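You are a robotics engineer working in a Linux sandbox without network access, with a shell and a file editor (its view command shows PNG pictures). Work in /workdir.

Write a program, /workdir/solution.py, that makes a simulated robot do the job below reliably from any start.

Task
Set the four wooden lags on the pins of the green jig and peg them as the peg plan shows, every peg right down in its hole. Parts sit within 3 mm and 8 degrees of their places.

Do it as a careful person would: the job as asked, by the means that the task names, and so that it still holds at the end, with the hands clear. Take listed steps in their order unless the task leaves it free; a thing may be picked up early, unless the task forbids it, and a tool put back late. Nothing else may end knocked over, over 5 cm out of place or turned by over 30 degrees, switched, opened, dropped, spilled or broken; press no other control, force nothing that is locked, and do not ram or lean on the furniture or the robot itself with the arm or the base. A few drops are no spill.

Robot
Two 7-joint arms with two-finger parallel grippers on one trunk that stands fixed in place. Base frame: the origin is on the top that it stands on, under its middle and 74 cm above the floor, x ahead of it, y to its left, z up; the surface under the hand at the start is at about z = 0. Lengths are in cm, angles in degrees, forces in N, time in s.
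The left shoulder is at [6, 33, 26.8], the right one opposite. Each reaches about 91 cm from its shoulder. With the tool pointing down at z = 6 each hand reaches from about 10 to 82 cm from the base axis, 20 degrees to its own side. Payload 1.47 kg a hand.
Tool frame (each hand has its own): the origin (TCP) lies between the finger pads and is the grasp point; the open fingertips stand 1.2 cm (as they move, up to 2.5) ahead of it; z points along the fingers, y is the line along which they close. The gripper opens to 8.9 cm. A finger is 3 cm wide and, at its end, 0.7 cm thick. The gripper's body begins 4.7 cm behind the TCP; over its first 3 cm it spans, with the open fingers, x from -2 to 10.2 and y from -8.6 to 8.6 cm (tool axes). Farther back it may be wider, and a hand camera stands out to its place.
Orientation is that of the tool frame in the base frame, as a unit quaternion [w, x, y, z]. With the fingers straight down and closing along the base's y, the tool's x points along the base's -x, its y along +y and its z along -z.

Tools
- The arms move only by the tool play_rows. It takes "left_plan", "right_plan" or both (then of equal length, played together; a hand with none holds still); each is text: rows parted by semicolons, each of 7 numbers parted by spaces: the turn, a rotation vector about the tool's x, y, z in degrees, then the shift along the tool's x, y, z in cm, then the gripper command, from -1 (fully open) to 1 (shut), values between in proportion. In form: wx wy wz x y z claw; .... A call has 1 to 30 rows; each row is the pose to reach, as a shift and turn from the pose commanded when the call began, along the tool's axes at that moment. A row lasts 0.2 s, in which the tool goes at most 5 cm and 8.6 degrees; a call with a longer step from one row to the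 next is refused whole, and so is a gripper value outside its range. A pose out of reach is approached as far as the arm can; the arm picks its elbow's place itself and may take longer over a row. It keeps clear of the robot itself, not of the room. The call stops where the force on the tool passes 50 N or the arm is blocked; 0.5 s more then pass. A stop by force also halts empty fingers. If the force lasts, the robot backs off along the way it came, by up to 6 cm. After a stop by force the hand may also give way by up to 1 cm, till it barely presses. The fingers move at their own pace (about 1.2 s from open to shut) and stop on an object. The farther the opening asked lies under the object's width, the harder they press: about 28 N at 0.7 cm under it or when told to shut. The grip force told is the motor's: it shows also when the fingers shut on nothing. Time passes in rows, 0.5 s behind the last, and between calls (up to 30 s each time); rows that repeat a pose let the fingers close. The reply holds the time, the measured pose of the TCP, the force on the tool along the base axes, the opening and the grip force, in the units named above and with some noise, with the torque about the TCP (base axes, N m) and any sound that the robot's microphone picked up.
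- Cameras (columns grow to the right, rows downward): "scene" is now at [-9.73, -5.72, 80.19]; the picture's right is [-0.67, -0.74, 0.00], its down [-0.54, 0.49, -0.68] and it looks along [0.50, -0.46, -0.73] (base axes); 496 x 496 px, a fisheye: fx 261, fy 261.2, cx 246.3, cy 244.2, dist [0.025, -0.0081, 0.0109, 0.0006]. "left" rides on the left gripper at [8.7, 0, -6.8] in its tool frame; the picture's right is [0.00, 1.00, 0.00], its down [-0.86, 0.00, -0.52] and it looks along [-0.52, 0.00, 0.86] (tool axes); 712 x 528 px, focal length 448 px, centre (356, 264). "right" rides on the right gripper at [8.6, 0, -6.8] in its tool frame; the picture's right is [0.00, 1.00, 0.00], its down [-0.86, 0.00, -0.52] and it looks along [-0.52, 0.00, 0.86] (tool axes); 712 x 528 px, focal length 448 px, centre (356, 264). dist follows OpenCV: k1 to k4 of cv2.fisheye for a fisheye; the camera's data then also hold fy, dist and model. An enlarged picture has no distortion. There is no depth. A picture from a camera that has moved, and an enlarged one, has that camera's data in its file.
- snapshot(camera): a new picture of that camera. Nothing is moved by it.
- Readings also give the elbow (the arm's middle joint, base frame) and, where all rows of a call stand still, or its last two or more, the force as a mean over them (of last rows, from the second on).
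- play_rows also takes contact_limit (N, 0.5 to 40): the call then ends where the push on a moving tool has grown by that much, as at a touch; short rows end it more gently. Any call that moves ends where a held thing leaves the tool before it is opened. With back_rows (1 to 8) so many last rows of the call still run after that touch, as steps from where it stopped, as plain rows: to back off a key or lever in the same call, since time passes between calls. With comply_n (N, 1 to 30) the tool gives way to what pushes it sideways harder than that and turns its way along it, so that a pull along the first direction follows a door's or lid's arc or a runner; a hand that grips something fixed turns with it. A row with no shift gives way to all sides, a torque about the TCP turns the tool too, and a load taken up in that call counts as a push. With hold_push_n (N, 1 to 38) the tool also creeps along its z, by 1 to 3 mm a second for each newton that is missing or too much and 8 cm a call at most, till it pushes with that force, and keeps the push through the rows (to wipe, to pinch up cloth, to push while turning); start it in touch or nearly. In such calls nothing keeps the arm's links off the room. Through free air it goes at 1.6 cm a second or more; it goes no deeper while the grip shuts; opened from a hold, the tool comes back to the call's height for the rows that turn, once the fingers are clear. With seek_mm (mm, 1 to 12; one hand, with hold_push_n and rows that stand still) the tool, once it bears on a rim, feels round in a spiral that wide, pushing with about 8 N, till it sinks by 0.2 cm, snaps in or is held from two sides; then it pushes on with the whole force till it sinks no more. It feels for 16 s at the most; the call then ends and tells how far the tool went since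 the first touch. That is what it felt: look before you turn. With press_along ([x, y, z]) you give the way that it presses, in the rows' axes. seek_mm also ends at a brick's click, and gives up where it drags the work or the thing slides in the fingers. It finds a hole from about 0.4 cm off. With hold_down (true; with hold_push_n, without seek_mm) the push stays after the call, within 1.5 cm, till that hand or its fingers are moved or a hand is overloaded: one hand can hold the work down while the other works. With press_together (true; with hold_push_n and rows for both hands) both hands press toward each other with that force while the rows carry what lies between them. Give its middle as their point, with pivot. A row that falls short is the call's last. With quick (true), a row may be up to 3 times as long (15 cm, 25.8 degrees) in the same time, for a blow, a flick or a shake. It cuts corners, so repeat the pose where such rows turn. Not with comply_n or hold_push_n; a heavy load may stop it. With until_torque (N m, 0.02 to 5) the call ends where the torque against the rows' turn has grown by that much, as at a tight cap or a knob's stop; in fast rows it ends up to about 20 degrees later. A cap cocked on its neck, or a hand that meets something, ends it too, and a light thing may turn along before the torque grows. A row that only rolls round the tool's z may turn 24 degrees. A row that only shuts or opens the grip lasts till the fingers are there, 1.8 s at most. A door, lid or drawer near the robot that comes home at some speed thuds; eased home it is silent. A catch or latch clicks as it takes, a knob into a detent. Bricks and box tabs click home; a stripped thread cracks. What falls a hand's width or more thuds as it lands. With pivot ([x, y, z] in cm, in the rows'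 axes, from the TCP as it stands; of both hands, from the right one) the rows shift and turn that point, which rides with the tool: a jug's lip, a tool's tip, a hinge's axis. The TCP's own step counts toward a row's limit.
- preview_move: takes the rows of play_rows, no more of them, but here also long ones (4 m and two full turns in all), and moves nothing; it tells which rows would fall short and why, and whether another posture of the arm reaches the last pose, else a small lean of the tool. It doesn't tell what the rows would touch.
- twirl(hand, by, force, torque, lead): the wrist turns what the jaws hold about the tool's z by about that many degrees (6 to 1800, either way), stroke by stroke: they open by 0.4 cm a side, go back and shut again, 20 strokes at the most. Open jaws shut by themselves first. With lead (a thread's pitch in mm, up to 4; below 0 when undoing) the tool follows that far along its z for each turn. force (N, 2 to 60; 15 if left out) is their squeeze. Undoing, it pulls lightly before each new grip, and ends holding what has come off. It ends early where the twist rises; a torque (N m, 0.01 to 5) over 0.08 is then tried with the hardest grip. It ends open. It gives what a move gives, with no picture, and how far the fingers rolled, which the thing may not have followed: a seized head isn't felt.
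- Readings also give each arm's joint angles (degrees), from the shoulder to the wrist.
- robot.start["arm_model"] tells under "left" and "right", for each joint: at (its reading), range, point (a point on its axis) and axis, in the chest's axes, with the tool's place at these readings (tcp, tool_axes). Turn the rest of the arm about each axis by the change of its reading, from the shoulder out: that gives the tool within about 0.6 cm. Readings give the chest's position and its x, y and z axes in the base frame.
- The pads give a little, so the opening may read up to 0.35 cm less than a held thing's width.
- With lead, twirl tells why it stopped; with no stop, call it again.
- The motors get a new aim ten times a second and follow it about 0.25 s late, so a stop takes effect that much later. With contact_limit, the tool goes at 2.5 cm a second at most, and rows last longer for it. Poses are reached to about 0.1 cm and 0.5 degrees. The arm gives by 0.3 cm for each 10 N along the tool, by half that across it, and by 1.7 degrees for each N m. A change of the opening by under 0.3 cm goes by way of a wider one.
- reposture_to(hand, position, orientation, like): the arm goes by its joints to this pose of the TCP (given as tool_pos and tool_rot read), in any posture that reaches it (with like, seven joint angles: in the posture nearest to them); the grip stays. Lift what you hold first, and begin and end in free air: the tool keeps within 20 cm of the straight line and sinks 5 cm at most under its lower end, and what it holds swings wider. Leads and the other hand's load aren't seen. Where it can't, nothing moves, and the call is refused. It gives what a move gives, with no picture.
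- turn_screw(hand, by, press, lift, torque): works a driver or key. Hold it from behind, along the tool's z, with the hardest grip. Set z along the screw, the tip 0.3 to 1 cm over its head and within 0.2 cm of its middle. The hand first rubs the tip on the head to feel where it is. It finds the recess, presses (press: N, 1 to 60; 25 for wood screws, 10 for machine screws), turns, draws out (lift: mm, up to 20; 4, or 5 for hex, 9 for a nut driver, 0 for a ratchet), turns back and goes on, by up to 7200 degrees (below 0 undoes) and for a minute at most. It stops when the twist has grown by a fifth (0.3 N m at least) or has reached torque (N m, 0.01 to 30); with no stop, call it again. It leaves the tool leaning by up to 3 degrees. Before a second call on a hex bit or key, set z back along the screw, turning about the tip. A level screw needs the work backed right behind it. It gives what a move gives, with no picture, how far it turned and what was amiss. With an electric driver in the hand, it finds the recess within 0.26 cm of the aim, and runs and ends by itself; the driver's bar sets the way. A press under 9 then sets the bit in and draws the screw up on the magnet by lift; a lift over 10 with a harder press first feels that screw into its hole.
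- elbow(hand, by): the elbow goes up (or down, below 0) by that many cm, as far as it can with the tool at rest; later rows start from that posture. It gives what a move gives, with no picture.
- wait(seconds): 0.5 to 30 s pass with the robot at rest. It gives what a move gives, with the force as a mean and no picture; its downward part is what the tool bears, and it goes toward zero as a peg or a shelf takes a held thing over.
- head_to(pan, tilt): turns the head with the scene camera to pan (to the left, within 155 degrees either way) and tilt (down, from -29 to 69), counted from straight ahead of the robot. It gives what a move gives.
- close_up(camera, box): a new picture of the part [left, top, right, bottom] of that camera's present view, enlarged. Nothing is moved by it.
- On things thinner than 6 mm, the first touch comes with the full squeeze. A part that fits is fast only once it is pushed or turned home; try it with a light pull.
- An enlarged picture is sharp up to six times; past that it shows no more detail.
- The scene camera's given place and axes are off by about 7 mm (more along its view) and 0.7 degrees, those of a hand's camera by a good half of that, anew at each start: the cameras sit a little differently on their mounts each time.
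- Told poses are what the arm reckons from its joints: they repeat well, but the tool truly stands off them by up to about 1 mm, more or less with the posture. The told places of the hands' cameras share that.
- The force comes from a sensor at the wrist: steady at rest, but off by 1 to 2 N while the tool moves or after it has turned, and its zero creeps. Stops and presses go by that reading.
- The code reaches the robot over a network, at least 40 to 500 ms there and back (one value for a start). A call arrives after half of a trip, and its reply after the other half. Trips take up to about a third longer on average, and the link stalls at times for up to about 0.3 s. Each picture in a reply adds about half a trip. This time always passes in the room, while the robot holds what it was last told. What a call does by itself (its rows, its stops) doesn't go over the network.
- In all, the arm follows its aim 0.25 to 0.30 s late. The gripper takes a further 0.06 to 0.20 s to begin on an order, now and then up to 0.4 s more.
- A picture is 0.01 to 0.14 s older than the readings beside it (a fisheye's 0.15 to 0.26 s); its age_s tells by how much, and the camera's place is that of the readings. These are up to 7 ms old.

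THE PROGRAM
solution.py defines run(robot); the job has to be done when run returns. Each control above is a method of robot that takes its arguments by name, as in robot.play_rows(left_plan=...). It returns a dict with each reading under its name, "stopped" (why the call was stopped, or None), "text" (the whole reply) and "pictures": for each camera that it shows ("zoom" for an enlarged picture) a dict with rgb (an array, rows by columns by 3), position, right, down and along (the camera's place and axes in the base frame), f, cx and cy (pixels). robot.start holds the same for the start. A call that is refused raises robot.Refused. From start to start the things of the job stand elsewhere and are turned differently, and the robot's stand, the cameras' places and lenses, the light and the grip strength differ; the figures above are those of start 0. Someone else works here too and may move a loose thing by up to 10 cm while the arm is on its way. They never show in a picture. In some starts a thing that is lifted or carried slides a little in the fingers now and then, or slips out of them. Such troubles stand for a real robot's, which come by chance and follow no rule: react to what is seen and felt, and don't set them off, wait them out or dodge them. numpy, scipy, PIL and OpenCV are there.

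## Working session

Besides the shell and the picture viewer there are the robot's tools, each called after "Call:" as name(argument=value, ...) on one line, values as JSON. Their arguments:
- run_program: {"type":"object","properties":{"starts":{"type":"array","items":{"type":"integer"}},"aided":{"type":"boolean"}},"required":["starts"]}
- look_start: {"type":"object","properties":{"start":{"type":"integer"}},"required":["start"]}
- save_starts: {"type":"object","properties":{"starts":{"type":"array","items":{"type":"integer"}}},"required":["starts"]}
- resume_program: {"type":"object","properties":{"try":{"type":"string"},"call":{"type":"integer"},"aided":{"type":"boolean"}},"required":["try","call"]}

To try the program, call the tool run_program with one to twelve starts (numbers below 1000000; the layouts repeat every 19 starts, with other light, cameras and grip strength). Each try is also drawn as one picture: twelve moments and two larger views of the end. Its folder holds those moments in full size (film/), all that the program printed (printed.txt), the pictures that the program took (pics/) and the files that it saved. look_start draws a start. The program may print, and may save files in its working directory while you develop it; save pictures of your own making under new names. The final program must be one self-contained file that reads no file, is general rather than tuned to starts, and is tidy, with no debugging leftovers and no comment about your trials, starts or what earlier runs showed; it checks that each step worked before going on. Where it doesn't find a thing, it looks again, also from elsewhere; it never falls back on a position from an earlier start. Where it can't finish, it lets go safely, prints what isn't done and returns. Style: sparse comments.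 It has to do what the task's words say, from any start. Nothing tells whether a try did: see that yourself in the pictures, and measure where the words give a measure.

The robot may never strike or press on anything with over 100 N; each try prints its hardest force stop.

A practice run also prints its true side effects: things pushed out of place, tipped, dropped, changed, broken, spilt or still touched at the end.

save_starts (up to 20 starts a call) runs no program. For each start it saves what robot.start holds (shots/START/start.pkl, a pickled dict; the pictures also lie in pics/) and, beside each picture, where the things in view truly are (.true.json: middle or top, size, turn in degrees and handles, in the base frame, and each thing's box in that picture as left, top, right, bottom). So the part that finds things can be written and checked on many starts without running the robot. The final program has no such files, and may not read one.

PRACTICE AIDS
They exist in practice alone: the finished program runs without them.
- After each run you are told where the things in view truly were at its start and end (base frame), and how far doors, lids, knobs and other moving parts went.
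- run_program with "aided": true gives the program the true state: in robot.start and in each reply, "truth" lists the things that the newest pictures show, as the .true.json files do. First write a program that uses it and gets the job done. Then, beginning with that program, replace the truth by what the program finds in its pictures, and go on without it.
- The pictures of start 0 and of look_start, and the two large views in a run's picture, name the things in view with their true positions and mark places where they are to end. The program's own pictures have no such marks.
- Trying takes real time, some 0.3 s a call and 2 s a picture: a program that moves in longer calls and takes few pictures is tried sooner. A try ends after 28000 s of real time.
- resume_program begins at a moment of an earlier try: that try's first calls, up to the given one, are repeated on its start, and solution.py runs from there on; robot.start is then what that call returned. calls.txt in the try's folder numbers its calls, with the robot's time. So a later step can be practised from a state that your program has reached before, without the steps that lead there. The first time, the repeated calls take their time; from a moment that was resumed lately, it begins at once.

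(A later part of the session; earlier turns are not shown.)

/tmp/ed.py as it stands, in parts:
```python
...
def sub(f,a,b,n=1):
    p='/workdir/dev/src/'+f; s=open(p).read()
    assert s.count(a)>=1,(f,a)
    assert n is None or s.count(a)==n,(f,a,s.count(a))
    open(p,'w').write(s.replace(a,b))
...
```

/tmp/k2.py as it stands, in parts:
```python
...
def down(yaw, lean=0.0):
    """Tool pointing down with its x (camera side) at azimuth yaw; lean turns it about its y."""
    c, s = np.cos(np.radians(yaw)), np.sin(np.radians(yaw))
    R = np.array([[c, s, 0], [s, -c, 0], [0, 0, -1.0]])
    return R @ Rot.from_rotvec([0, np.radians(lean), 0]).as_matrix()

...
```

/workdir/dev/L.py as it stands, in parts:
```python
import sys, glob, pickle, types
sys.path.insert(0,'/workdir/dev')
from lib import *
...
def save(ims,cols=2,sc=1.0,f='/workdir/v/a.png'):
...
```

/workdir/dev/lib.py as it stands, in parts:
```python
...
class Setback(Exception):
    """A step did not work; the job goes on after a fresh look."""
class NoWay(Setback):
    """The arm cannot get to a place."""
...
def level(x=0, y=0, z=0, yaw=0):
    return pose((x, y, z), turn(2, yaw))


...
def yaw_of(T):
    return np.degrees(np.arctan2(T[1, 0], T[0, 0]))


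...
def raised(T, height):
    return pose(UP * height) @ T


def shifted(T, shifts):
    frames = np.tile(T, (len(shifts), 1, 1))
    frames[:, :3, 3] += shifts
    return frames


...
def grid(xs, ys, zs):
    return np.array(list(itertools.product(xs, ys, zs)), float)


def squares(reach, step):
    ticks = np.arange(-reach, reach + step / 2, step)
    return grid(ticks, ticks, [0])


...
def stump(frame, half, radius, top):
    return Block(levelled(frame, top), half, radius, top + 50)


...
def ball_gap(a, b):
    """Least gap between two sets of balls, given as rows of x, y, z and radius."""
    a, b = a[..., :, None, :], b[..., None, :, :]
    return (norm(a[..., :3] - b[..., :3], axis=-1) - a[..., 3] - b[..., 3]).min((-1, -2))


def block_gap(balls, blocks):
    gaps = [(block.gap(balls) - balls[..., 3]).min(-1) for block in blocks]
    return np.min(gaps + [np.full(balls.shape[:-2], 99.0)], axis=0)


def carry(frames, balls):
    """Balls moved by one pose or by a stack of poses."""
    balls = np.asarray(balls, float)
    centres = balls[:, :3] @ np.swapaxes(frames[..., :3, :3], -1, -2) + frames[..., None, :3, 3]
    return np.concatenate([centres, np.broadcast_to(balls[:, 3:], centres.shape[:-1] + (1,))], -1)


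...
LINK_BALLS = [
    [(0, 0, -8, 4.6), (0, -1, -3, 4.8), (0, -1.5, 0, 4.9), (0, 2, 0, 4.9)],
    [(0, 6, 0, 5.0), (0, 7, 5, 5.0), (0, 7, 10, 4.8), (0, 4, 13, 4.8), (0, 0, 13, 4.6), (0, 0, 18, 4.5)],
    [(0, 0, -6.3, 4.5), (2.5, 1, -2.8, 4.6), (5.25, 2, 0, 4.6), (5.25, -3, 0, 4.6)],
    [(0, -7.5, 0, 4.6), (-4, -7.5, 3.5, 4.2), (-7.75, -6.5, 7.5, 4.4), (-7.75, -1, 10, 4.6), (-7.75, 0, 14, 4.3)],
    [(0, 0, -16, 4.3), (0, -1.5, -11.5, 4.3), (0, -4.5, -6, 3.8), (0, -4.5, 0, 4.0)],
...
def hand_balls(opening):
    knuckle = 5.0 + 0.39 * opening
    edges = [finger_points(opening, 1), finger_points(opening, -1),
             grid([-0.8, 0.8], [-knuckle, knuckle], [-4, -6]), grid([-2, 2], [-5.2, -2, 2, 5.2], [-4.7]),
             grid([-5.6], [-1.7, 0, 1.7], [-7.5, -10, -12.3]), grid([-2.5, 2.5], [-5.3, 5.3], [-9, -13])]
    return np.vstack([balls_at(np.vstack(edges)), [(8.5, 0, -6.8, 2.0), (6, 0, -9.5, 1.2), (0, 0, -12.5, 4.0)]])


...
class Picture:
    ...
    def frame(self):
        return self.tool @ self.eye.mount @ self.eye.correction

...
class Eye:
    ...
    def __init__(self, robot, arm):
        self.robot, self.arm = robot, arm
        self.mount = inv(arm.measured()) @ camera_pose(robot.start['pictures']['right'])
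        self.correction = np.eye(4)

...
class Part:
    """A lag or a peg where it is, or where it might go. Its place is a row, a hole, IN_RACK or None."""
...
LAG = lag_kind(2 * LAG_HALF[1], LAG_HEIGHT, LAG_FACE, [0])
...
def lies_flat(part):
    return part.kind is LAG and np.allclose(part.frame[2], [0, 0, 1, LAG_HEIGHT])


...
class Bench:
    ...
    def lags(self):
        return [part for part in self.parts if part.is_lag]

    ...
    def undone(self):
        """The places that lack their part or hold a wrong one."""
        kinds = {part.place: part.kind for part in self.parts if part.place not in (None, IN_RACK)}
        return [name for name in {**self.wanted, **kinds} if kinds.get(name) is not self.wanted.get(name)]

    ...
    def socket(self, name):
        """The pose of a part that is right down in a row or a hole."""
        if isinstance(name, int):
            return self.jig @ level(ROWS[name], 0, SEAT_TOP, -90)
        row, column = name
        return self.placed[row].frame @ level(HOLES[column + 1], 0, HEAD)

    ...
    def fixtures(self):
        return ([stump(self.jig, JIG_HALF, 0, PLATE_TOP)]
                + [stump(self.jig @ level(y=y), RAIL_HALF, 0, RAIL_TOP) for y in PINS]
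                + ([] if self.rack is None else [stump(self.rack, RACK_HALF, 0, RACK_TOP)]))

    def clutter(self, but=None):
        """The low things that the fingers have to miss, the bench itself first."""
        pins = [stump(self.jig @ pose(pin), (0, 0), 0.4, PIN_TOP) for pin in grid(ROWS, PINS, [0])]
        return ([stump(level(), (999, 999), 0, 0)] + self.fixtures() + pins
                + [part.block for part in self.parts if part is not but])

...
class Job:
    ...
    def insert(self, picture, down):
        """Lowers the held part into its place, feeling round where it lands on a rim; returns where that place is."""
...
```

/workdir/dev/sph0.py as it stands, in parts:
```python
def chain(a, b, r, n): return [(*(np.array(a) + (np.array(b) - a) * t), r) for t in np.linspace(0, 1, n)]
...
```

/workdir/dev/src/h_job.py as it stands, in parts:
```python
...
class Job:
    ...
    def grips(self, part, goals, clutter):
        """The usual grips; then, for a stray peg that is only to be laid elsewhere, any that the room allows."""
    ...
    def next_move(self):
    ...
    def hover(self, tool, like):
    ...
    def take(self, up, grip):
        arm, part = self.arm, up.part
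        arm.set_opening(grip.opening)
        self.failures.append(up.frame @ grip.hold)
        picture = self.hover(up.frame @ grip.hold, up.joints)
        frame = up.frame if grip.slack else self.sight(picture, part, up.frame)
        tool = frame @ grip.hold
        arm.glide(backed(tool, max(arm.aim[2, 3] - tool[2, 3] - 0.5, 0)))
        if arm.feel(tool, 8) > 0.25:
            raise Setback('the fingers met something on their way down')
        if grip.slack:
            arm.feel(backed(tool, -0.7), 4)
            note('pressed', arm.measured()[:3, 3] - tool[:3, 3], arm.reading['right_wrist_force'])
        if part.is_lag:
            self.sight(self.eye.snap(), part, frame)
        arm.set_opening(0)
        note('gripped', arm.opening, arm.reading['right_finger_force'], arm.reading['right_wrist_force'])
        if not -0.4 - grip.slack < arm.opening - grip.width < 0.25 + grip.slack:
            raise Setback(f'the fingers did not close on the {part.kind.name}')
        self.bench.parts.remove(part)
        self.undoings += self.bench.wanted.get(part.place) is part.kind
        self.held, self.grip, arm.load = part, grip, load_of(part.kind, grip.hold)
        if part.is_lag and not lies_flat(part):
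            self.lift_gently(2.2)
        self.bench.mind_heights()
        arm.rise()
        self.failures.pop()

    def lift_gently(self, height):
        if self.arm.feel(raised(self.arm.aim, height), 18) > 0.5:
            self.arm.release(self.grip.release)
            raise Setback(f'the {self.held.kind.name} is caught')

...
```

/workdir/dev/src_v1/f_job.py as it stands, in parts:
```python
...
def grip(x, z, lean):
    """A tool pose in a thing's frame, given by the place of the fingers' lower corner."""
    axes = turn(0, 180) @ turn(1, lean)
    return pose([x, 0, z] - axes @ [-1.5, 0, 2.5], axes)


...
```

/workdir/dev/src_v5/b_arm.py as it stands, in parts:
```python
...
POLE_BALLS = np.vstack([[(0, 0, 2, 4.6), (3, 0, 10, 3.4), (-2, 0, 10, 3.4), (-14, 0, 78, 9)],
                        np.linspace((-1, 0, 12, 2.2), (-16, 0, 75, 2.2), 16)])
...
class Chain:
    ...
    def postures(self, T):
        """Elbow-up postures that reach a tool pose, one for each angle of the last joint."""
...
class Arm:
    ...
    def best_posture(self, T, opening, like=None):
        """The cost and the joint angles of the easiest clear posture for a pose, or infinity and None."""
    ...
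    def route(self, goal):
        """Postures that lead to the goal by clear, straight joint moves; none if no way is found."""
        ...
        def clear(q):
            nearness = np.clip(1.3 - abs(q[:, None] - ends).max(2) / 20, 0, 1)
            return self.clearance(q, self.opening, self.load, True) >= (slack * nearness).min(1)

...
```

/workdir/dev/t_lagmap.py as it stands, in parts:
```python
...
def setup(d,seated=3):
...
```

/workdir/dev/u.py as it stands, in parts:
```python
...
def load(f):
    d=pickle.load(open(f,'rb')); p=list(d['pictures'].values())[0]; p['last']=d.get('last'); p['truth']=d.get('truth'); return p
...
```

```bash
cd /workdir; grep -rn "level(-16\|-16" dev/src_v1/*.py dev/*.py | cut -c1-220 | head -20; grep -h "REFUSED" runs/*/notes.txt | sed 's/^\[[^]]*\]//' | sort | uniq -c | sort -rn | head -20; ls runs | cut -d_ -f1 | uniq -c | tr '\n' ' '; grep -l preview_move runs/*/solution.py | head
```

```text
dev/src_v1/b_arm.py:8:    [(0, 0, -16, 4.3), (0, -1.5, -11.5, 4.3), (0, -4.5, -6, 3.8), (0, -4.5, 0, 4.0)],
dev/src_v1/b_arm.py:11:                        np.linspace((-1, 0, 12, 2.2), (-16, 0, 75, 2.2), 16)])
dev/final_027.py:212:    [(0, 0, -16, 4.3), (0, -1.5, -11.5, 4.3), (0, -4.5, -6, 3.8), (0, -4.5, 0, 4.0)],
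dev/final_027.py:216:                        np.linspace((-1, 0, 12, 2.2), (-16, 0, 75, 2.2), 16)])
dev/final_027.py:308:                       stump(pose(self.left.shoulder), (0, 0), 6.4, 22), stump(level(-16), (10, 22), 0, 22)]
dev/lib.py:212:    [(0, 0, -16, 4.3), (0, -1.5, -11.5, 4.3), (0, -4.5, -6, 3.8), (0, -4.5, 0, 4.0)],
dev/lib.py:216:                        np.linspace((-1, 0, 12, 2.2), (-16, 0, 75, 2.2), 16)])
dev/lib.py:308:                       stump(pose(self.left.shoulder), (0, 0), 6.4, 22), stump(level(-16), (10, 22), 0, 22)]
dev/p_drop.py:61:        for x, y in (((-6, 7), (-26, -16)), ((-6, 7), (-26, -16)), ((-5, 6), (-12, 2)), ((-5, 6), (-12, 2)), ((-5, 6), (-12, 2)), ((-6, 7), (-20, -12))):
dev/sol_016.py:212:    [(0, 0, -16, 4.3), (0, -1.5, -11.5, 4.3), (0, -4.5, -6, 3.8), (0, -4.5, 0, 4.0)],
dev/sol_016.py:215:                        np.linspace((-1, 0, 12, 2.2), (-16, 0, 75, 2.2), 16)])
dev/sol_018.py:212:    [(0, 0, -16, 4.3), (0, -1.5, -11.5, 4.3), (0, -4.5, -6, 3.8), (0, -4.5, 0, 4.0)],
dev/sol_018.py:215:                        np.linspace((-1, 0, 12, 2.2), (-16, 0, 75, 2.2), 16)])
dev/sol_018.py:307:                       stump(pose(self.left.shoulder), (0, 0), 6.4, 22), stump(level(-16), (10, 22), 0, 22)]
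dev/sph0.py:7: chain((0,0,-16),(0,0,-7),4.2,3)+[(0,4,-2,4.2),(0,4,0,4.2)],
dev/sph0.py:11:TRUNK=[(0,0,2,4.4),(3,0,10,3.2),(-2,0,10,3.2)]+chain((-1,0,12),(-16,0,75),2.2,14)+[b for y in (33,-33) for b in chain((6,y,2),(6,y,16),4.6,5)]
dev/t_lagmap.py:20:    for fr in (level(4.1,-16.2,1.4,-94),level(2.3,-10.9,1.4,-96)):
     96  REFUSED reposture_to it found no way there; nothing moved
      1 002       1 003       1 004       2 005       1 006       1 007       3 008       2 009       6 010       2 011      10 012       4 013       5 014       4 015       4 016       4 017      10 018       4 019       4 020      12 021      12 022       2 023       5 024       4 025      12 026      12 027       3 028       1 029 runs/003_start0/solution.py
runs/004_start0/solution.py
runs/005_start0/solution.py
runs/005_start10/solution.py
runs/006_start0/solution.py
runs/007_start0/solution.py
runs/008_start0/solution.py
runs/008_start1/solution.py
runs/008_start2/solution.py
runs/009_start0/solution.py
```

```bash
cd /workdir; cat > /tmp/m2.py <<'E'
import sys; sys.path.insert(0,'/workdir/dev')
from L import *
ims=[]
for s in range(19):
    p=pickle.load(open(f'/workdir/shots/{s}/start.pkl','rb'))['pictures']['scene']['rgb']
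    im=np.ascontiguousarray(np.array(p)[250:,80:420]); cv2.putText(im,str(s),(5,25),0,.8,(255,255,0),2); ims.append(im)
save(ims,5,1)
E
python3 /tmp/m2.py
```

```text
(no output)
```

View /workdir/v/a.png

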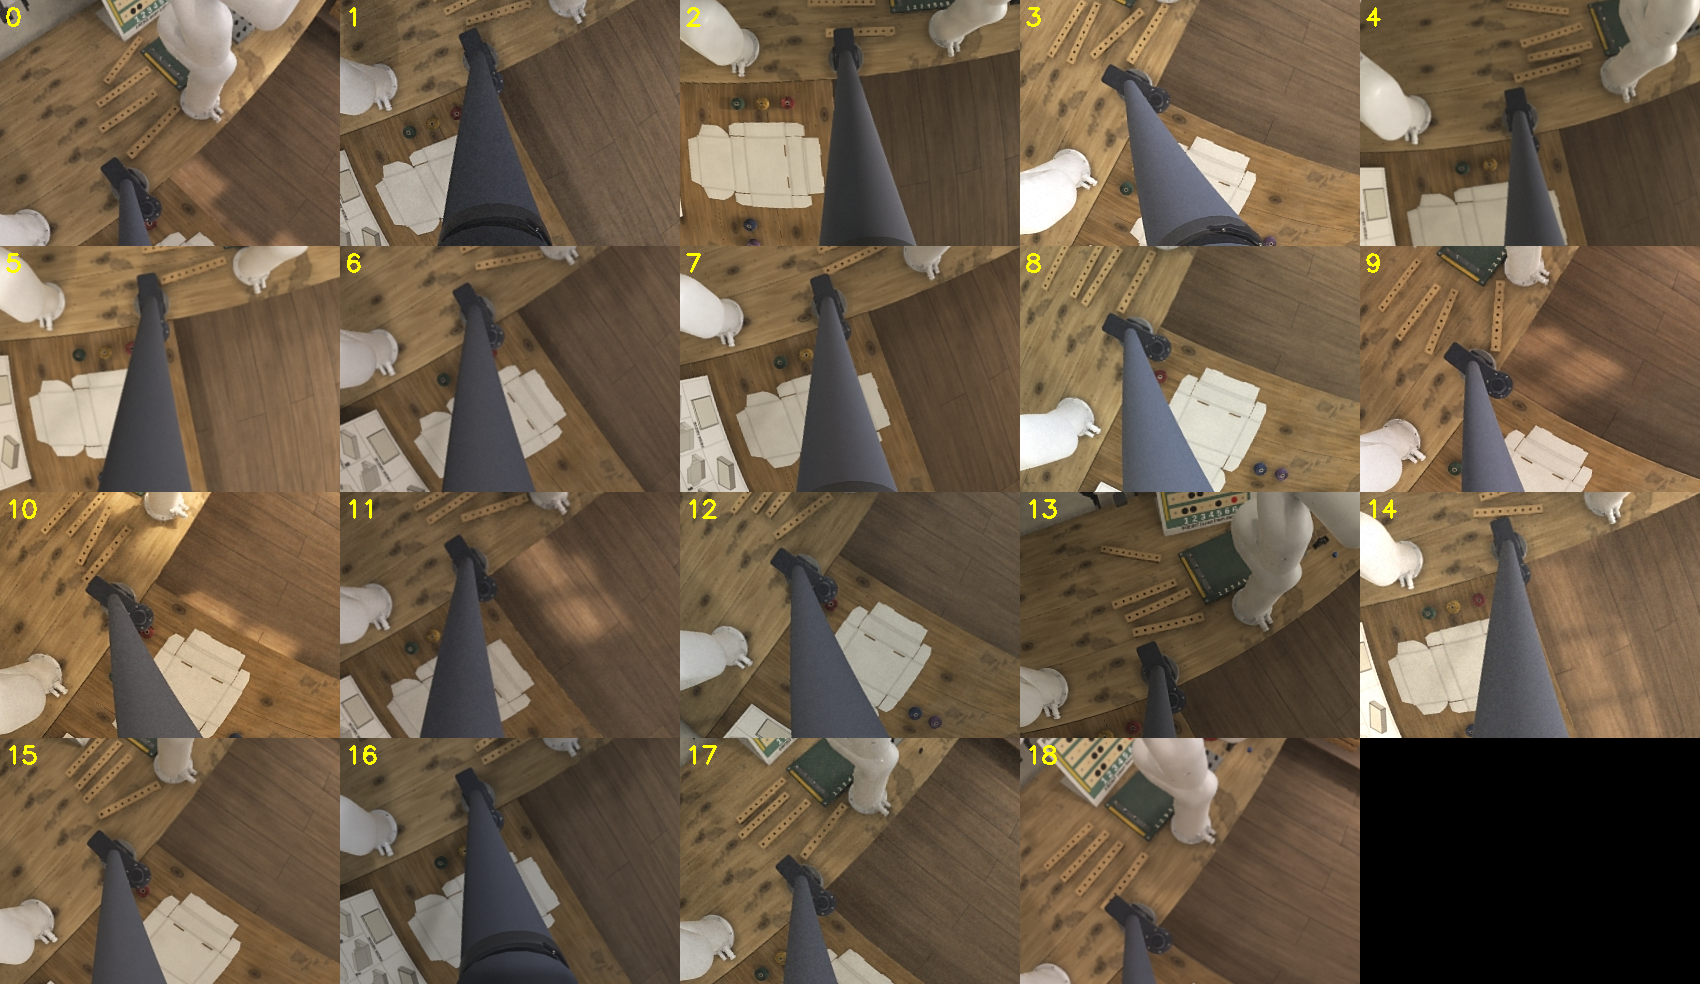

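```bash
cd /workdir; sed -n 45,100p dev/p_drop.py; grep -c REFUSED runs/*/notes.txt | grep -v ':0'; ls runs/017_*; 
```

```text
        except Setback as e:
            note('SETBACK', e); arm.release(arm.opening + 0.6); arm.rise()
            if f == job.set_lag or f == drop_lag: job.seek_lags()
    if MODE == 'lag':
        safely(job.set_lag, 0)
        oblique = [([0, 4, 1], 36, dict(headings=range(h - 30, h + 31, 15), tilts=(-40, 40))) for h in (0, 90, 180, 270)]
        for _ in range(3):
            safely(drop_lag)
            look_round('lagview', [([0, 4, 1], 42, {}), ([0, 20, 0], 42, {})] + oblique)
    else:
        for _ in range(2):
            for row in range(4):
                if row not in job.seated: safely(job.set_lag, row)
        job.plan = {h: c for h, c in job.plan.items() if h[0] in job.seated and h not in ((0, 1), (1, 1))}
        job.seek_pegs()
        for hole in ((1, 2), (2, 3)): safely(job.set_peg, hole)
        for x, y in (((-6, 7), (-26, -16)), ((-6, 7), (-26, -16)), ((-5, 6), (-12, 2)), ((-5, 6), (-12, 2)), ((-5, 6), (-12, 2)), ((-6, 7), (-20, -12))):
            safely(drop_peg, x, y)
        spots = [([0, 0, 1], 30, {}), ([0, -21, 1], 32, {}), ([12, -10, 0], 34, {}), ([5, 20, 0], 36, {}), ([-15, -20, 0], 36, {})]
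        spots += [([0, y, 2], 22, dict(headings=(70, 90, 110, 250, 270, 290), tilts=(t,))) for y in (-6, 6) for t in (-20, 20)]
        look_round('pegview', spots)
runs/010_start3/notes.txt:1
runs/010_start5/notes.txt:1
runs/012_start10/notes.txt:1
runs/012_start3/notes.txt:6
runs/012_start4/notes.txt:1
runs/012_start5/notes.txt:2
runs/012_start6/notes.txt:1
runs/012_start7/notes.txt:1
runs/012_start8/notes.txt:16
runs/013_start13/notes.txt:2
runs/013_start14/notes.txt:1
runs/014_start15/notes.txt:2
runs/016_start1/notes.txt:15
runs/016_start2/notes.txt:3
runs/016_start5/notes.txt:3
runs/017_start4/notes.txt:4
runs/019_start15/notes.txt:2
runs/019_start16/notes.txt:9
runs/019_start17/notes.txt:6
runs/019_start18/notes.txt:6
runs/020_start0/notes.txt:1
runs/020_start1/notes.txt:1
runs/020_start16/notes.txt:1
runs/020_start3/notes.txt:1
runs/022_start124/notes.txt:2
runs/022_start129/notes.txt:2
runs/022_start130/notes.txt:1
runs/023_start0/notes.txt:1
runs/023_start1/notes.txt:3
runs/017_start1:
calls.txt
film
film.png
log.pkl
notes.txt
pics
printed.txt
solution.py

runs/017_start2:
calls.txt
film
film.png
log.pkl
notes.txt
pics
printed.txt
solution.py

runs/017_start4:
calls.txt
film
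film.png
log.pkl
notes.txt
pics
printed.txt
solution.py

runs/017_start7:
calls.txt
film
film.png
log.pkl
notes.txt
pics
printed.txt
solution.py
```

```bash
cd /workdir; cat > /tmp/l2.py <<'E'
import sys; sys.path.insert(0,'/workdir/dev')
from t_lagmap import *
job=setup('026_start136'); b=job.bench; arm=job.arm
def parts(self,joints,opening):
    frames = self.chain.frames(joints)
    links = [carry(frame, balls) for frame, balls in zip(frames, LINK_BALLS)]
    hand = carry(frames[-1], hand_balls(opening))
    inner, limbs = np.concatenate(links[:2], 1), np.concatenate(links[1:], 1)
    outer = np.concatenate([links[4][:, 2:], links[5], hand], 1)
    return np.array([block_gap(outer, self.stands[:2]),block_gap(outer, self.stands[3:]), ball_gap(outer, inner), ball_gap(limbs, self.fixed_balls),ball_gap(hand, self.fixed_balls)]).T
ok=[];bad=[]
for d in sorted(glob.glob('/workdir/runs/*/log.pkl')):
    L=pickle.load(open(d,'rb'))
    if not isinstance(L,dict) or 'log' not in L: continue
    last=L['start']
    for e in L['log']:
        if e['name']=='reposture_to' and 'refused' in e and 'like' in e['kw']:
            q=np.array(e['kw']['like']); q0=np.array(last['right_joint angles'])
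            bad.append((d[14:-8],e['n'],abs(q-q0).max(),np.array(e['kw']['position']),parts(arm,q[None],last['right_opening'])[0]))
        if 'right_tool_pos' in e.get('out',{}):
            last=e['out']; ok.append((d[14:-8],e['n'],e['name'],last['right_joint angles'],last['right_opening'],last['right_tool_pos']))
P=np.vstack([parts(arm,np.array([o[3]]),round(o[4]))  for o in ok])
pickle.dump((ok,P,bad),open('/tmp/okbad.pkl','wb'))
for j in range(5):
    print(j,[(ok[k][0],ok[k][2][:4],round(P[k,j],1),np.round(ok[k][5]).tolist()) for k in np.argsort(P[:,j])[:6]])
seen=set()
for x in bad:
    key=(x[0],tuple((x[3]/3).round()))
    if key in seen: continue
    seen.add(key); print(x[0],x[1],round(x[2]),x[3].round(),x[4].round(1))
E
python3 /tmp/l2.py | sed 's/np.float64//g'
```

```text
0 [('010_start5', 'play', (1.0), [17.0, -41.0, 9.0]), ('010_start5', 'play', (1.1), [16.0, -41.0, 9.0]), ('010_start2', 'play', (1.1), [16.0, -25.0, 9.0]), ('012_start11', 'play', (1.6), [17.0, -25.0, 9.0]), ('018_start101', 'play', (1.9), [17.0, -37.0, 9.0]), ('018_start106', 'play', (1.9), [17.0, -36.0, 6.0])]
1 [('016_start1', 'play', (-10.5), [-14.0, -6.0, 8.0]), ('016_start1', 'play', (-10.4), [-14.0, -6.0, 8.0]), ('016_start1', 'repo', (-10.4), [-14.0, -6.0, 8.0]), ('016_start1', 'repo', (-10.4), [-14.0, -6.0, 8.0]), ('016_start1', 'repo', (-10.4), [-14.0, -6.0, 8.0]), ('016_start1', 'repo', (-10.3), [-14.0, -6.0, 9.0])]
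2 [('021_start118', 'play', (1.9), [24.0, -16.0, 7.0]), ('017_start4', 'play', (1.9), [24.0, -15.0, 7.0]), ('017_start4', 'repo', (2.1), [24.0, -16.0, 9.0]), ('017_start4', 'play', (2.1), [24.0, -15.0, 8.0]), ('016_start1', 'repo', (2.2), [14.0, -42.0, 12.0]), ('016_start1', 'repo', (2.2), [14.0, -42.0, 12.0])]
3 [('016_start1', 'repo', (1.3), [-4.0, 7.0, 8.0]), ('016_start1', 'repo', (1.4), [-4.0, 7.0, 8.0]), ('016_start1', 'repo', (2.2), [-9.0, 6.0, 9.0]), ('022_start123', 'play', (2.3), [5.0, -17.0, 3.0]), ('026_start142', 'play', (2.3), [5.0, -17.0, 3.0]), ('016_start1', 'repo', (2.3), [-9.0, 6.0, 9.0])]
4 [('012_start9', 'play', (1.5), [15.0, 3.0, 9.0]), ('018_start109', 'play', (1.8), [12.0, 0.0, 8.0]), ('018_start109', 'repo', (2.0), [12.0, 0.0, 9.0]), ('022_start129', 'repo', (2.0), [9.0, -0.0, 12.0]), ('022_start129', 'repo', (2.0), [9.0, -0.0, 12.0]), ('016_start1', 'repo', (2.1), [-4.0, 7.0, 8.0])]
010_start3 77 166 [ 31. -18.  30.] [22.9 35.  19.8 20.6 31.5]
010_start5 139 169 [13. 10. 34.] [37.8 19.  27.2 14.5 14.9]
012_start10 54 168 [ 29. -13.  22.] [21.3 31.6 18.7 21.5 24.7]
012_start3 53 167 [ 31. -17.  30.] [22.9 34.7 19.9 20.6 31.1]
012_start3 54 127 [19. -9. 24.] [19.5 14.7 14.1  4.8  9.8]
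012_start3 56 321 [ 25. -32.   9.] [ 8.5 24.8 10.  21.9 24.8]
012_start3 57 287 [ 27. -31.  11.] [10.5 24.1 10.9 21.8 24. ]
012_start3 58 293 [ 27. -31.  17.] [10.7 27.  10.7 22.  26.6]
012_start3 75 209 [ 34. -22.  23.] [21.1 34.3 19.3 22.4 32.5]
012_start4 38 199 [ 24. -38.  20.] [10.5 30.5  8.8 14.6 37.4]
012_start5 56 306 [ 25. -39.   9.] [10.  31.  10.1 21.9 37.5]
012_start6 52 199 [ 28. -37.  21.] [13.8 33.5 12.2 17.5 39.1]
012_start7 54 173 [ 29. -14.  22.] [21.3 32.  18.7 21.4 25.3]
012_start8 33 60 [ 23. -11.   9.] [ 6.3 19.7  2.5 22.2 15.2]
013_start13 59 90 [ 22. -21.   9.] [ 8.7 19.6  3.2 10.5 20. ]
013_start14 59 133 [ 29. -25.   9.] [15.3 29.7 16.3 26.6 24.6]
014_start15 37 247 [ 23. -46.  20.] [11.6 32.6 10.9 11.6 44.4]
014_start15 54 170 [ 31. -17.  22.] [20.5 33.3 18.2 20.8 28.4]
016_start1 819 8 [-10.   7.   8.] [33.7 -9.9 27.   3.8  4.5]
016_start1 820 28 [-9.  6. 19.] [33.9 -5.  26.8  2.7  2.7]
016_start1 821 215 [-6. 13. 22.] [37.1 -3.8 30.5  5.   4.4]
016_start1 822 107 [-9.  9. 15.] [34.5 -5.7 29.7  2.8  4.6]
016_start1 823 54 [-10.   8.  13.] [ 33.9 -10.   29.1   2.9   3.6]
016_start1 826 25 [-4.  9. 25.] [33.9 -1.3 28.5  2.5  4.2]
016_start1 827 48 [-6. 16. 14.] [38.5 -2.6 28.5  2.2  3.9]
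016_start1 828 24 [-11.   9.  11.] [33.6 -9.8 31.4  2.9  3.5]
016_start1 829 38 [-8. 20. 27.] [43.7  1.9 31.8  3.   7.1]
016_start1 1677 48 [-3. 12. 11.] [34.2 -4.9 27.1  2.8  3.2]
016_start1 1686 9 [-3. 18. 14.] [39.5 -3.3 30.   6.2  4.7]
016_start1 1687 18 [ 6. 11. 13.] [33.2  2.3 29.   4.4  5.3]
016_start2 281 21 [-9.  7.  9.] [ 33.  -10.2  26.7   5.1   3.7]
016_start2 284 43 [-4. 10. 24.] [35.  -0.9 28.6  6.5  2.3]
016_start2 285 21 [-7.  8. 16.] [34.5 -7.1 27.5  4.7  3.2]
016_start5 40 54 [ 23. -11.   9.] [ 6.1 19.5  2.3 22.1 15.2]
016_start5 89 214 [ 25. -39.  10.] [10.  31.  10.3 21.7 37.7]
017_start4 62 83 [ 24. -15.   9.] [ 6.7 20.9  2.5 21.  19.3]
019_start15 273 245 [ 20. -58.  11.] [19.  36.8 17.5 27.3 53.5]
019_start15 317 302 [ 28. -58.  11.] [24.4 45.5 23.4 26.2 56.3]
019_start16 124 292 [ 24. -56.  11.] [18.7 40.  19.1 23.2 50.3]
019_start16 246 300 [ 30. -58.  11.] [25.4 46.8 22.6 25.9 56.8]
019_start16 466 210 [ 26. -57.  11.] [19.2 35.8 15.7 26.4 53.6]
019_start16 1238 93 [ 16. -38.  12.] [ 2.2 21.4  2.4 21.4 29.9]
019_start16 1246 21 [ 16. -38.  15.] [ 2.2 21.4  2.3 20.3 30.7]
019_start17 116 308 [ 22. -47.  11.] [12.1 32.2 12.3 23.7 45.1]
019_start17 194 182 [ 28. -48.  11.] [12.7 29.8  9.2 22.3 46.4]
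019_start17 234 251 [ 18. -48.  11.] [ 9.4 28.6  9.9 21.8 43.4]
019_start17 354 304 [ 16. -48.  11.] [ 8.8 29.8  7.8 21.4 42.7]
019_start18 98 312 [ 15. -47.  11.] [ 8.1 27.9  7.9 21.8 42.7]
019_start18 145 299 [ 17. -47.  11.] [ 9.1 30.   8.5 20.7 42.5]
019_start18 146 150 [ 14. -46.   9.] [ 6.8 29.2  9.4 20.3 41.6]
019_start18 763 156 [ 25. -28.  10.] [ 9.4 21.9 10.9 17.1 19.4]
020_start0 158 246 [ 16. -57.  11.] [14.8 35.  13.2 21.9 48.2]
020_start1 98 252 [ 22. -51.  14.] [14.8 33.7 14.  20.9 48.1]
020_start16 195 303 [ 16. -57.  11.] [15.9 31.4 14.1 26.2 50.6]
020_start3 171 300 [ 18. -47.  11.] [ 9.1 27.2  8.5 18.7 43. ]
022_start124 9 79 [ 29. -37.  43.] [22.7 33.9 15.3 26.7 37.3]
022_start124 70 151 [ 25. -16.  26.] [18.9 28.8 17.9 21.8 25.1]
022_start129 284 55 [ 38. -62.  22.] [27.9 45.1 21.5 22.3 64.7]
022_start129 635 146 [ 18. -49.  10.] [ 9.2 25.9  8.8 24.9 43.6]
022_start130 48 171 [ 26. -17.  21.] [17.  28.6 14.9 21.3 24.1]
023_start0 98 312 [ 21. -57.  11.] [19.4 41.  20.6 27.  53.6]
023_start1 212 222 [ 19. -47.  11.] [10.3 31.4 10.9 20.6 41.1]
023_start1 569 188 [ 19. -47.  10.] [ 8.  24.4  7.1 23.3 41.9]
```

```bash
cd /workdir; ls shots/3 shots/3/pics; python3 - <<'E'
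import json,glob
for f in glob.glob('/workdir/shots/3/pics/*scene*.true.json'):
    print(json.dumps(json.load(open(f)))[:1500])
E
grep -h "not where it was\|met something\|did not close" runs/0{18,21,22,26,27}_*/printed.txt | sort | uniq -c
```

```text
shots/3:
pics
start.pkl

shots/3/pics:
000_left.json
000_left.png
000_left.true.json
000_right.json
000_right.png
000_right.true.json
000_scene.json
000_scene.png
000_scene.true.json
{"time_s": 0.0, "things": [{"name": "dobby lag", "centre": [4.1, -16.2, 0.7], "size": [21.2, 2.6, 1.4], "yaw": -94.0, "tilt": 0, "foot_top_z": [0.0, 1.4], "box": [185, 253, 230, 316]}, {"name": "black peg", "centre": [13.0, -50.5, 2.2], "size": [1.3, 1.3, 3.3], "yaw": -90.0, "tilt": 0, "foot_top_z": [0.5, 3.8]}, {"name": "black peg", "centre": [13.0, -54.5, 2.2], "size": [1.3, 1.3, 3.3], "yaw": -90.0, "tilt": 0, "foot_top_z": [0.5, 3.8]}, {"name": "black peg", "centre": [13.0, -58.5, 2.2], "size": [1.3, 1.3, 3.3], "yaw": -90.0, "tilt": 0, "foot_top_z": [0.5, 3.8]}, {"name": "dobby lag", "centre": [12.6, -11.5, 0.7], "size": [21.2, 2.6, 1.4], "yaw": -109.0, "tilt": 0, "foot_top_z": [0.0, 1.4], "box": [148, 258, 206, 312]}, {"name": "black peg", "centre": [17.0, -50.5, 2.2], "size": [1.3, 1.3, 3.3], "yaw": -90.0, "tilt": 0, "foot_top_z": [0.5, 3.8]}, {"name": "black peg", "centre": [17.0, -54.5, 2.2], "size": [1.3, 1.3, 3.3], "yaw": -90.0, "tilt": 0, "foot_top_z": [0.5, 3.8]}, {"name": "black peg", "centre": [17.0, -58.5, 2.2], "size": [1.3, 1.3, 3.3], "yaw": -90.0, "tilt": 0, "foot_top_z": [0.5, 3.8]}, {"name": "dobby lag", "centre": [22.5, -6.7, 0.7], "size": [21.2, 2.6, 1.4], "yaw": -85.0, "tilt": 0, "foot_top_z": [0.0, 1.4], "box": [124, 251, 165, 318]}, {"name": "black peg", "centre": [21.0, -50.5, 2.2], "size": [1.3, 1.3, 3.3], "yaw": -90.0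, "tilt": 0, "foot_top_z": [0.5, 3.8]}, {"name": "black peg", "centre": [21.0, -54.5, 2.2], "size": [1.3, 1.3, 3.3], "yaw": -90.0, "ti
      1 Setback: the black peg is not where it was.
      8 Setback: the fingers did not close on the black peg.
      2 Setback: the fingers met something on their way down.
      9 Setback: the lag is not where it was.
```

```bash
cd /workdir; python3 - <<'E'
import json,glob,pickle
import numpy as np
A={}
for s in range(19):
    L=[]
    for f in glob.glob(f'/workdir/shots/{s}/pics/*.true.json'):
        for t in json.load(open(f))['things']:
            if t['name']=='dobby lag':
                v=(t['centre'][0],t['centre'][1],t['yaw'])
                if v not in L: L.append(v)
    A[s]=sorted(L); print(s,A[s])
pickle.dump(A,open('/workdir/dev/lags.pkl','wb'))
E
for d in runs/0{18,21,22,26}_*; do if grep -q "lag is not where\|met something" $d/printed.txt; then echo $d; grep -B3 -A22 "SETBACK the lag is not where\|SETBACK the fingers met" $d/notes.txt | grep "MOVE\|SETBACK\|guess" | cut -c1-110 | head -7; fi; done
```

```text
0 [(8.2, -15.8, -84.0), (18.1, -14.0, -93.0), (25.7, -18.2, -91.0), (33.9, -24.4, -72.0)]
1 [(11.2, -11.0, -98.0), (18.9, -6.2, -87.0), (24.6, -4.2, -89.0), (30.5, -5.8, -94.0)]
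2 [(8.0, -5.2, -94.0), (18.1, -0.2, -95.0), (23.9, -2.4, -89.0), (29.5, 2.5, -89.0)]
3 [(4.1, -16.2, -94.0), (12.6, -11.5, -109.0), (22.5, -6.7, -85.0), (28.6, -4.9, 88.0)]
4 [(13.0, -11.3, -87.0), (18.0, -16.5, -90.0), (24.2, -15.4, -84.0), (35.0, -13.0, -110.0)]
5 [(8.1, -14.2, -83.0), (17.3, -10.3, -90.0), (23.2, -11.2, -90.0), (34.4, -10.2, -96.0)]
6 [(8.8, -16.5, -112.0), (18.5, -15.9, -96.0), (24.5, -13.7, -92.0), (31.0, -17.9, -88.0)]
7 [(11.5, -12.2, -83.0), (18.4, -12.5, -86.0), (25.6, -17.7, -91.0), (35.6, -13.3, -117.0)]
8 [(7.1, -14.3, -92.0), (17.9, -10.8, -95.0), (23.4, -11.1, -89.0), (34.5, -8.4, -88.0)]
9 [(4.0, -15.8, -59.0), (16.9, -4.5, -76.0), (25.0, -2.1, -90.0), (36.2, -4.9, -89.0)]
10 [(10.9, -9.1, -94.0), (17.9, -12.2, -81.0), (24.3, -17.5, -94.0), (31.9, -12.9, -94.0)]
11 [(10.6, -15.5, -105.0), (18.8, -6.3, -88.0), (24.3, -4.8, -93.0), (36.4, -3.7, -106.0)]
12 [(10.0, -13.8, -108.0), (18.9, -18.0, -92.0), (24.0, -16.5, -90.0), (29.8, -11.9, -91.0)]
13 [(11.9, -7.8, -101.0), (18.8, -7.6, -89.0), (24.0, -5.2, -91.0), (39.5, -5.7, -124.0)]
14 [(11.2, -3.0, 76.0), (18.0, -6.5, -90.0), (23.7, 0.3, 94.0), (32.6, -2.6, -110.0)]
15 [(9.1, -15.0, -111.0), (19.2, -16.0, -92.0), (24.8, -17.5, -89.0), (30.8, -18.3, -88.0)]
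16 [(9.8, -16.9, -89.0), (15.8, -16.7, -82.0), (24.3, -16.9, -98.0), (31.2, -18.0, -96.0)]
17 [(7.6, -15.0, -82.0), (17.8, -7.7, -88.0), (24.7, -4.4, 91.0), (29.6, -7.1, -88.0)]
18 [(10.3, -6.3, -85.0), (18.8, -4.3, -88.0), (25.1, -3.9, -90.0), (31.6, -2.3, -92.0)]
runs/018_start108
[91s c54 p19] MOVE lag [39.53 -5.73  0.7 ] -> 2 [ 25.1  -32.98   2.3 ] cost 6.06 grip 0.65 [0.55 0.   1.56] [ 
[101s c60 p21] SETBACK the lag is not where it was
[112s c68 p24] guess True True [ 40.68 -11.14   0.7 ] 54.30
[114s c70 p25] guess True True [11.96 -7.83  0.7 ] -100.72
[120s c74 p27] MOVE lag [ 40.68 -11.14   0.7 ] -> 2 [ 25.1  -32.98   2.3 ] cost 5.24 grip 0.00 [-0.1  0.   1.7
runs/021_start118
[72s c39 p14] MOVE lag [ 24.12 -15.37   0.7 ] -> 1 [ 20.92 -43.05   2.3 ] cost 4.10 grip 0.00 [-0.1  0.   1.7]
[79s c44 p15] SETBACK the fingers met something on their way down
[90s c52 p18] guess True True [ 13.09 -11.38   0.7 ] 93.69
[90s c52 p18] guess True True [ 18.07 -16.53   0.7 ] -89.61
[90s c52 p18] guess True True [ 26.62 -10.99   0.7 ] 96.44
runs/022_start125
[177s c109 p38] MOVE lag [17.71 -6.12  0.7 ] -> 3 [ 29.29 -33.02   2.3 ] cost 1.56 grip 0.00 [-0.1  0.   1.7] 
[180s c112 p39] SETBACK the lag is not where it was
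[190s c120 p42] guess True True [26.44 -3.75  0.7 ] 91.63
[211s c132 p47] MOVE lag [26.44 -3.75  0.7 ] -> 3 [ 29.29 -33.02   2.3 ] cost 1.30 grip 0.00 [-0.1  0.   1.7] 
runs/022_start126
[105s c62 p22] MOVE lag [ 23.94 -16.46   0.7 ] -> 2 [ 25.05 -42.98   2.3 ] cost 3.83 grip 0.00 [-0.1  0.   1.7
[115s c66 p23] SETBACK the lag is not where it was
[125s c74 p26] guess True True [ 18.82 -17.99   0.7 ] 88.10
[125s c74 p26] guess True True [ 30.96 -13.96   0.7 ] 90.70
[130s c78 p28] MOVE lag [ 30.96 -13.96   0.7 ] -> 2 [ 25.05 -42.98   2.3 ] cost 2.15 grip 0.00 [-0.1  0.   1.7
runs/022_start132
[38s c20 p9] MOVE lag [31.51 -2.32  0.7 ] -> 0 [ 16.66 -33.04   2.3 ] cost 7.56 grip 5.40 [-7.46  0.    1.66] 
[57s c27 p11] SETBACK the lag is not where it was
[71s c35 p14] guess True True [18.83 -4.33  0.7 ] -87.57
[71s c35 p14] guess True True [25.08 -3.96  0.7 ] 90.03
[71s c35 p14] guess True True [38.28 -4.31  0.7 ] -90.53
[74s c37 p15] guess True True [10.27 -6.35  0.7 ] 94.55
runs/026_start139
[262s c134 p52] MOVE lag [ 18.36 -15.84   0.7 ] -> 3 [ 29.27 -43.01   2.3 ] cost 3.25 grip 0.00 [-0.1  0.   1.
[271s c138 p53] SETBACK the lag is not where it was
[281s c146 p56] guess True True [15.58 -9.99  0.7 ] 84.48
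[303s c156 p61] MOVE lag [15.58 -9.99  0.7 ] -> 3 [ 29.27 -43.01   2.3 ] cost 3.44 grip 0.65 [0.55 0.   1.56] 
runs/026_start144
[209s c100 p37] MOVE lag [ 10.65 -15.43   0.7 ] -> 3 [ 29.29 -33.02   2.3 ] cost 3.72 grip 0.00 [-0.1  0.   1.
[224s c106 p39] SETBACK the lag is not where it was
[238s c114 p42] guess True True [  7.73 -10.68   0.7 ] 75.49
[260s c126 p47] MOVE lag [  7.73 -10.68   0.7 ] -> 3 [ 29.29 -33.02   2.3 ] cost 6.10 grip 0.65 [0.55 0.   1.5
runs/026_start145
[76s c39 p14] MOVE lag [ 10.   -13.75   0.7 ] -> 1 [ 20.88 -42.96   2.3 ] cost 3.76 grip 0.00 [-0.1  0.   1.7]
[88s c45 p16] SETBACK the lag is not where it was
[104s c53 p19] guess True True [  1.75 -16.01   0.7 ] 77.46
[104s c53 p19] guess True True [ 18.79 -17.9    0.7 ] 88.07
[104s c53 p19] guess True True [ 23.89 -16.4    0.7 ] 89.97
```

```bash
cd /workdir; cp -r dev/src dev/src_v6; python3 - <<'E'
import sys; sys.path.insert(0,'dev')
from ed import *
sub('b_arm.py',"stump(level(-16), (10, 22), 0, 22)]","stump(level(-16, 18), (10, 22), 0, 22)]")
sub('h_job.py',"""        if part.is_lag and not lies_flat(part):
            self.lift_gently(2.2)
""","""        if lies_flat(part):
            self.draw_out()
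        elif part.is_lag:
            self.lift_gently(2.2)
""")
sub('h_job.py',"""    def lift_gently(self, height):
""",'''    def draw_out(self):
        """Slides the held lag away from the camera pole, if that is in the way of lifting it."""
        arm, blocks = self.arm, self.bench.clutter()[1:] + self.arm.stands
        start, lift = raised(arm.aim, 0.3), grid([0], [0], range(7))
        balls = np.vstack([hand_balls(self.grip.width), carry(inv(self.grip.hold), LAG.balls)])
        for shift in sorted(squares(7, 1), key=norm):
            if ball_gap(carry(shifted(start, shift + lift), arm.load), POLE_BALLS).min() < 0:
                continue
            if not shift.any():
                return
            way = shifted(start, np.linspace(0.1 * shift, shift, 10))
            if (block_gap(carry(way, balls), blocks).min() > 0
                    and all(arm.best_posture(T, arm.opening, arm.joints)[0] < 8 for T in (way[-1], raised(way[-1], 6)))):
                arm.feel(way[-1], 12)
                return

    def lift_gently(self, height):
''')
E
python3 dev/build.py
cat > dev/t_lagmc.py <<'E'
from t_lagmap import *
LAGS=pickle.load(open('/workdir/dev/lags.pkl','rb'))
RUN={}
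for d in sorted(glob.glob('/workdir/runs/02[126]_*')): RUN[int(d.split('start')[1])%19]=d.split('/')[-1]
def fake(job):
    arm=job.arm; arm.reading=dict(arm.reading); log=[]
    def go(q): arm.reading['right_joint angles']=list(q); arm.aim=arm.chain.frames(q)[-1]
    def to(T):
        q=arm.chain.postures(T)
        if not len(q): raise Setback('glide out of reach')
        go(q[abs(q-arm.joints).max(1).argmin()]); arm.aim=T
    def travel(goal):
        t=time.process_time(); h=arm.route(goal) or arm.route(goal); log.append(f'r{len(h)}/{time.process_time()-t:.0f}s')
        if not h: raise NoWay('no way')
        go(goal)
    arm.travel=travel; arm.glide=lambda *p,**k: to(p[-1])
    def feel(T,f):
        if f==12: log.append(f'slide{(T[:2,3]-arm.aim[:2,3]).round()}')
        to(T); return 0
    arm.feel=feel
    def op(w): arm.reading['right_opening']=max(w,2.6)
    arm.set_opening=op; job.eye=types.SimpleNamespace(snap=lambda:None); job.sight=lambda p,part,f:f; job.check_hold=lambda p:None
    return log,go
def cases(s,n,rng,job,which):
    b=job.bench; arm=job.arm; out=[]
    while len(out)<n:
        k=rng.choice(which); x,y,yaw=LAGS[s][k]; a=rng.uniform(0,360); r=rng.uniform(5,10) if out else 0
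        fr=level(x+r*np.cos(a),y+r*np.sin(a),1.4,yaw)
        rest=[level(v[0],v[1],1.4,v[2]) for j,v in enumerate(LAGS[s]) if j!=k and rng.random()<.4]
        bl=b.fixtures()+[arm.stands[1],arm.tall_things[0]]+[Part(LAG,f).block for f in rest]
        if r and (block_gap(carry(fr,LAG.balls),bl)<0.6 or fr[0,3]<-1 or norm(carry(fr,LAG.balls)[:,:2],axis=1).min()<0): continue
        out.append((fr,rest))
    return out
def one(s):
    job=setup(RUN[s],0); b=job.bench; arm=job.arm; log,go=fake(job); out=[]
    home=arm.best_posture(b.socket(3)@level(z=6)@LAG.grips[0].hold,3.3)[1]
    if home is None: home=arm.best_posture(b.socket(3)@level(z=6,yaw=180)@LAG.grips[0].hold,3.3)[1]
    for fr,rest in cases(s,int(sys.argv[1]),np.random.default_rng(s+100*int(sys.argv[3])),job,eval(sys.argv[2])):
        b.parts=[Part(LAG,b.socket(r),r) for r in range(3-len(rest))]+[Part(LAG,f) for f in rest+[fr]]
        go(home); log.clear(); job.failures=[]; bad=0; t0=time.process_time()
        for _ in range(9):
            arm.load=arm.load[:0]
            m=job.next_move()
            if m is None: break
            log.append(f'|{m.down.part.place}')
            try:
                job.take(m.up,m.grip)
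                g=ball_gap(carry(arm.aim,carry(inv(m.grip.hold),LAG.balls)),POLE_BALLS)
                if g<0: log.append(f'POLE{g:.1f}'); bad+=1
                job.failures.append(m.down.frame@m.grip.hold)
                job.hover(m.down.frame@m.grip.hold,m.down.joints); job.failures.pop(); b.parts.append(m.down.part)
            except Setback as e:
                log.append('SETBACK'+('L' if len(arm.load) else '')+str(e)[:8]); bad+=1
                if m.up.part not in b.parts: b.parts.append(m.up.part)
                go(home)
        out.append((s,fr,len(b.undone()),bad,time.process_time()-t0,' '.join(log),rest))
    return out
if __name__=='__main__':
    A=[]
    with Pool(2) as P:
        for o in P.imap(one,[int(a) for a in sys.argv[4:]] or range(19)):
            A+=o
            for s,fr,u,bad,t,l,_ in o:
                if u or bad: print(s,fr[:2,3].round(1),round(yaw_of(fr)),'UNDONE' if u else '',f'{t:.0f}s',l[:170],flush=True)
    pickle.dump(A,open('/tmp/lagmc.pkl','wb'))
    print(len(A),'undone',sum(a[2]>0 for a in A),'bad',sum(a[3]>0 for a in A),'slides',sum('slide' in a[5] for a in A),'cpu',np.mean([a[4] for a in A]))
E
cd dev; time timeout 570 python3 t_lagmc.py 5 [0] 0
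```

```text
1966 lines
2 [1.6 0.6] -94 UNDONE 9s |0 r1/0s r1/0s |1 r1/0s r1/0s |2 r1/0s r1/0s
8 [  1.3 -12.1] -92  13s |0 r2/0s r2/0s |1 r2/0s r0/1s r0/1s r0/1s SETBACKLthe hand |1 r1/0s r0/1s r0/1s r0/1s SETBACKLthe hand |1 r1/0s r2/0s |2 r2/0s r2/0s |3 r2/0s slide[ 0. -4.] r2/0s
8 [ 12.4 -14.1] -92  4s |1 r1/0s r1/0s |2 r2/0s r0/1s r0/1s r0/1s SETBACKLthe hand |2 r1/0s r1/0s |3 r1/0s r1/0s
9 [-0.7 -8.2] -59  2s |1 r1/0s r1/0s |2 r1/0s r1/0s |3 r1/0s POLE-1.3 r3/0s
14 [11.2 -3. ] 76  2s |2 r1/0s r2/0s |3 SETBACKthe hand |3 r2/0s r2/0s
95 undone 1 bad 4 slides 35 cpu 1.439576995368421
real	1m11.328s
user	2m19.425s
sys	0m0.985s
```

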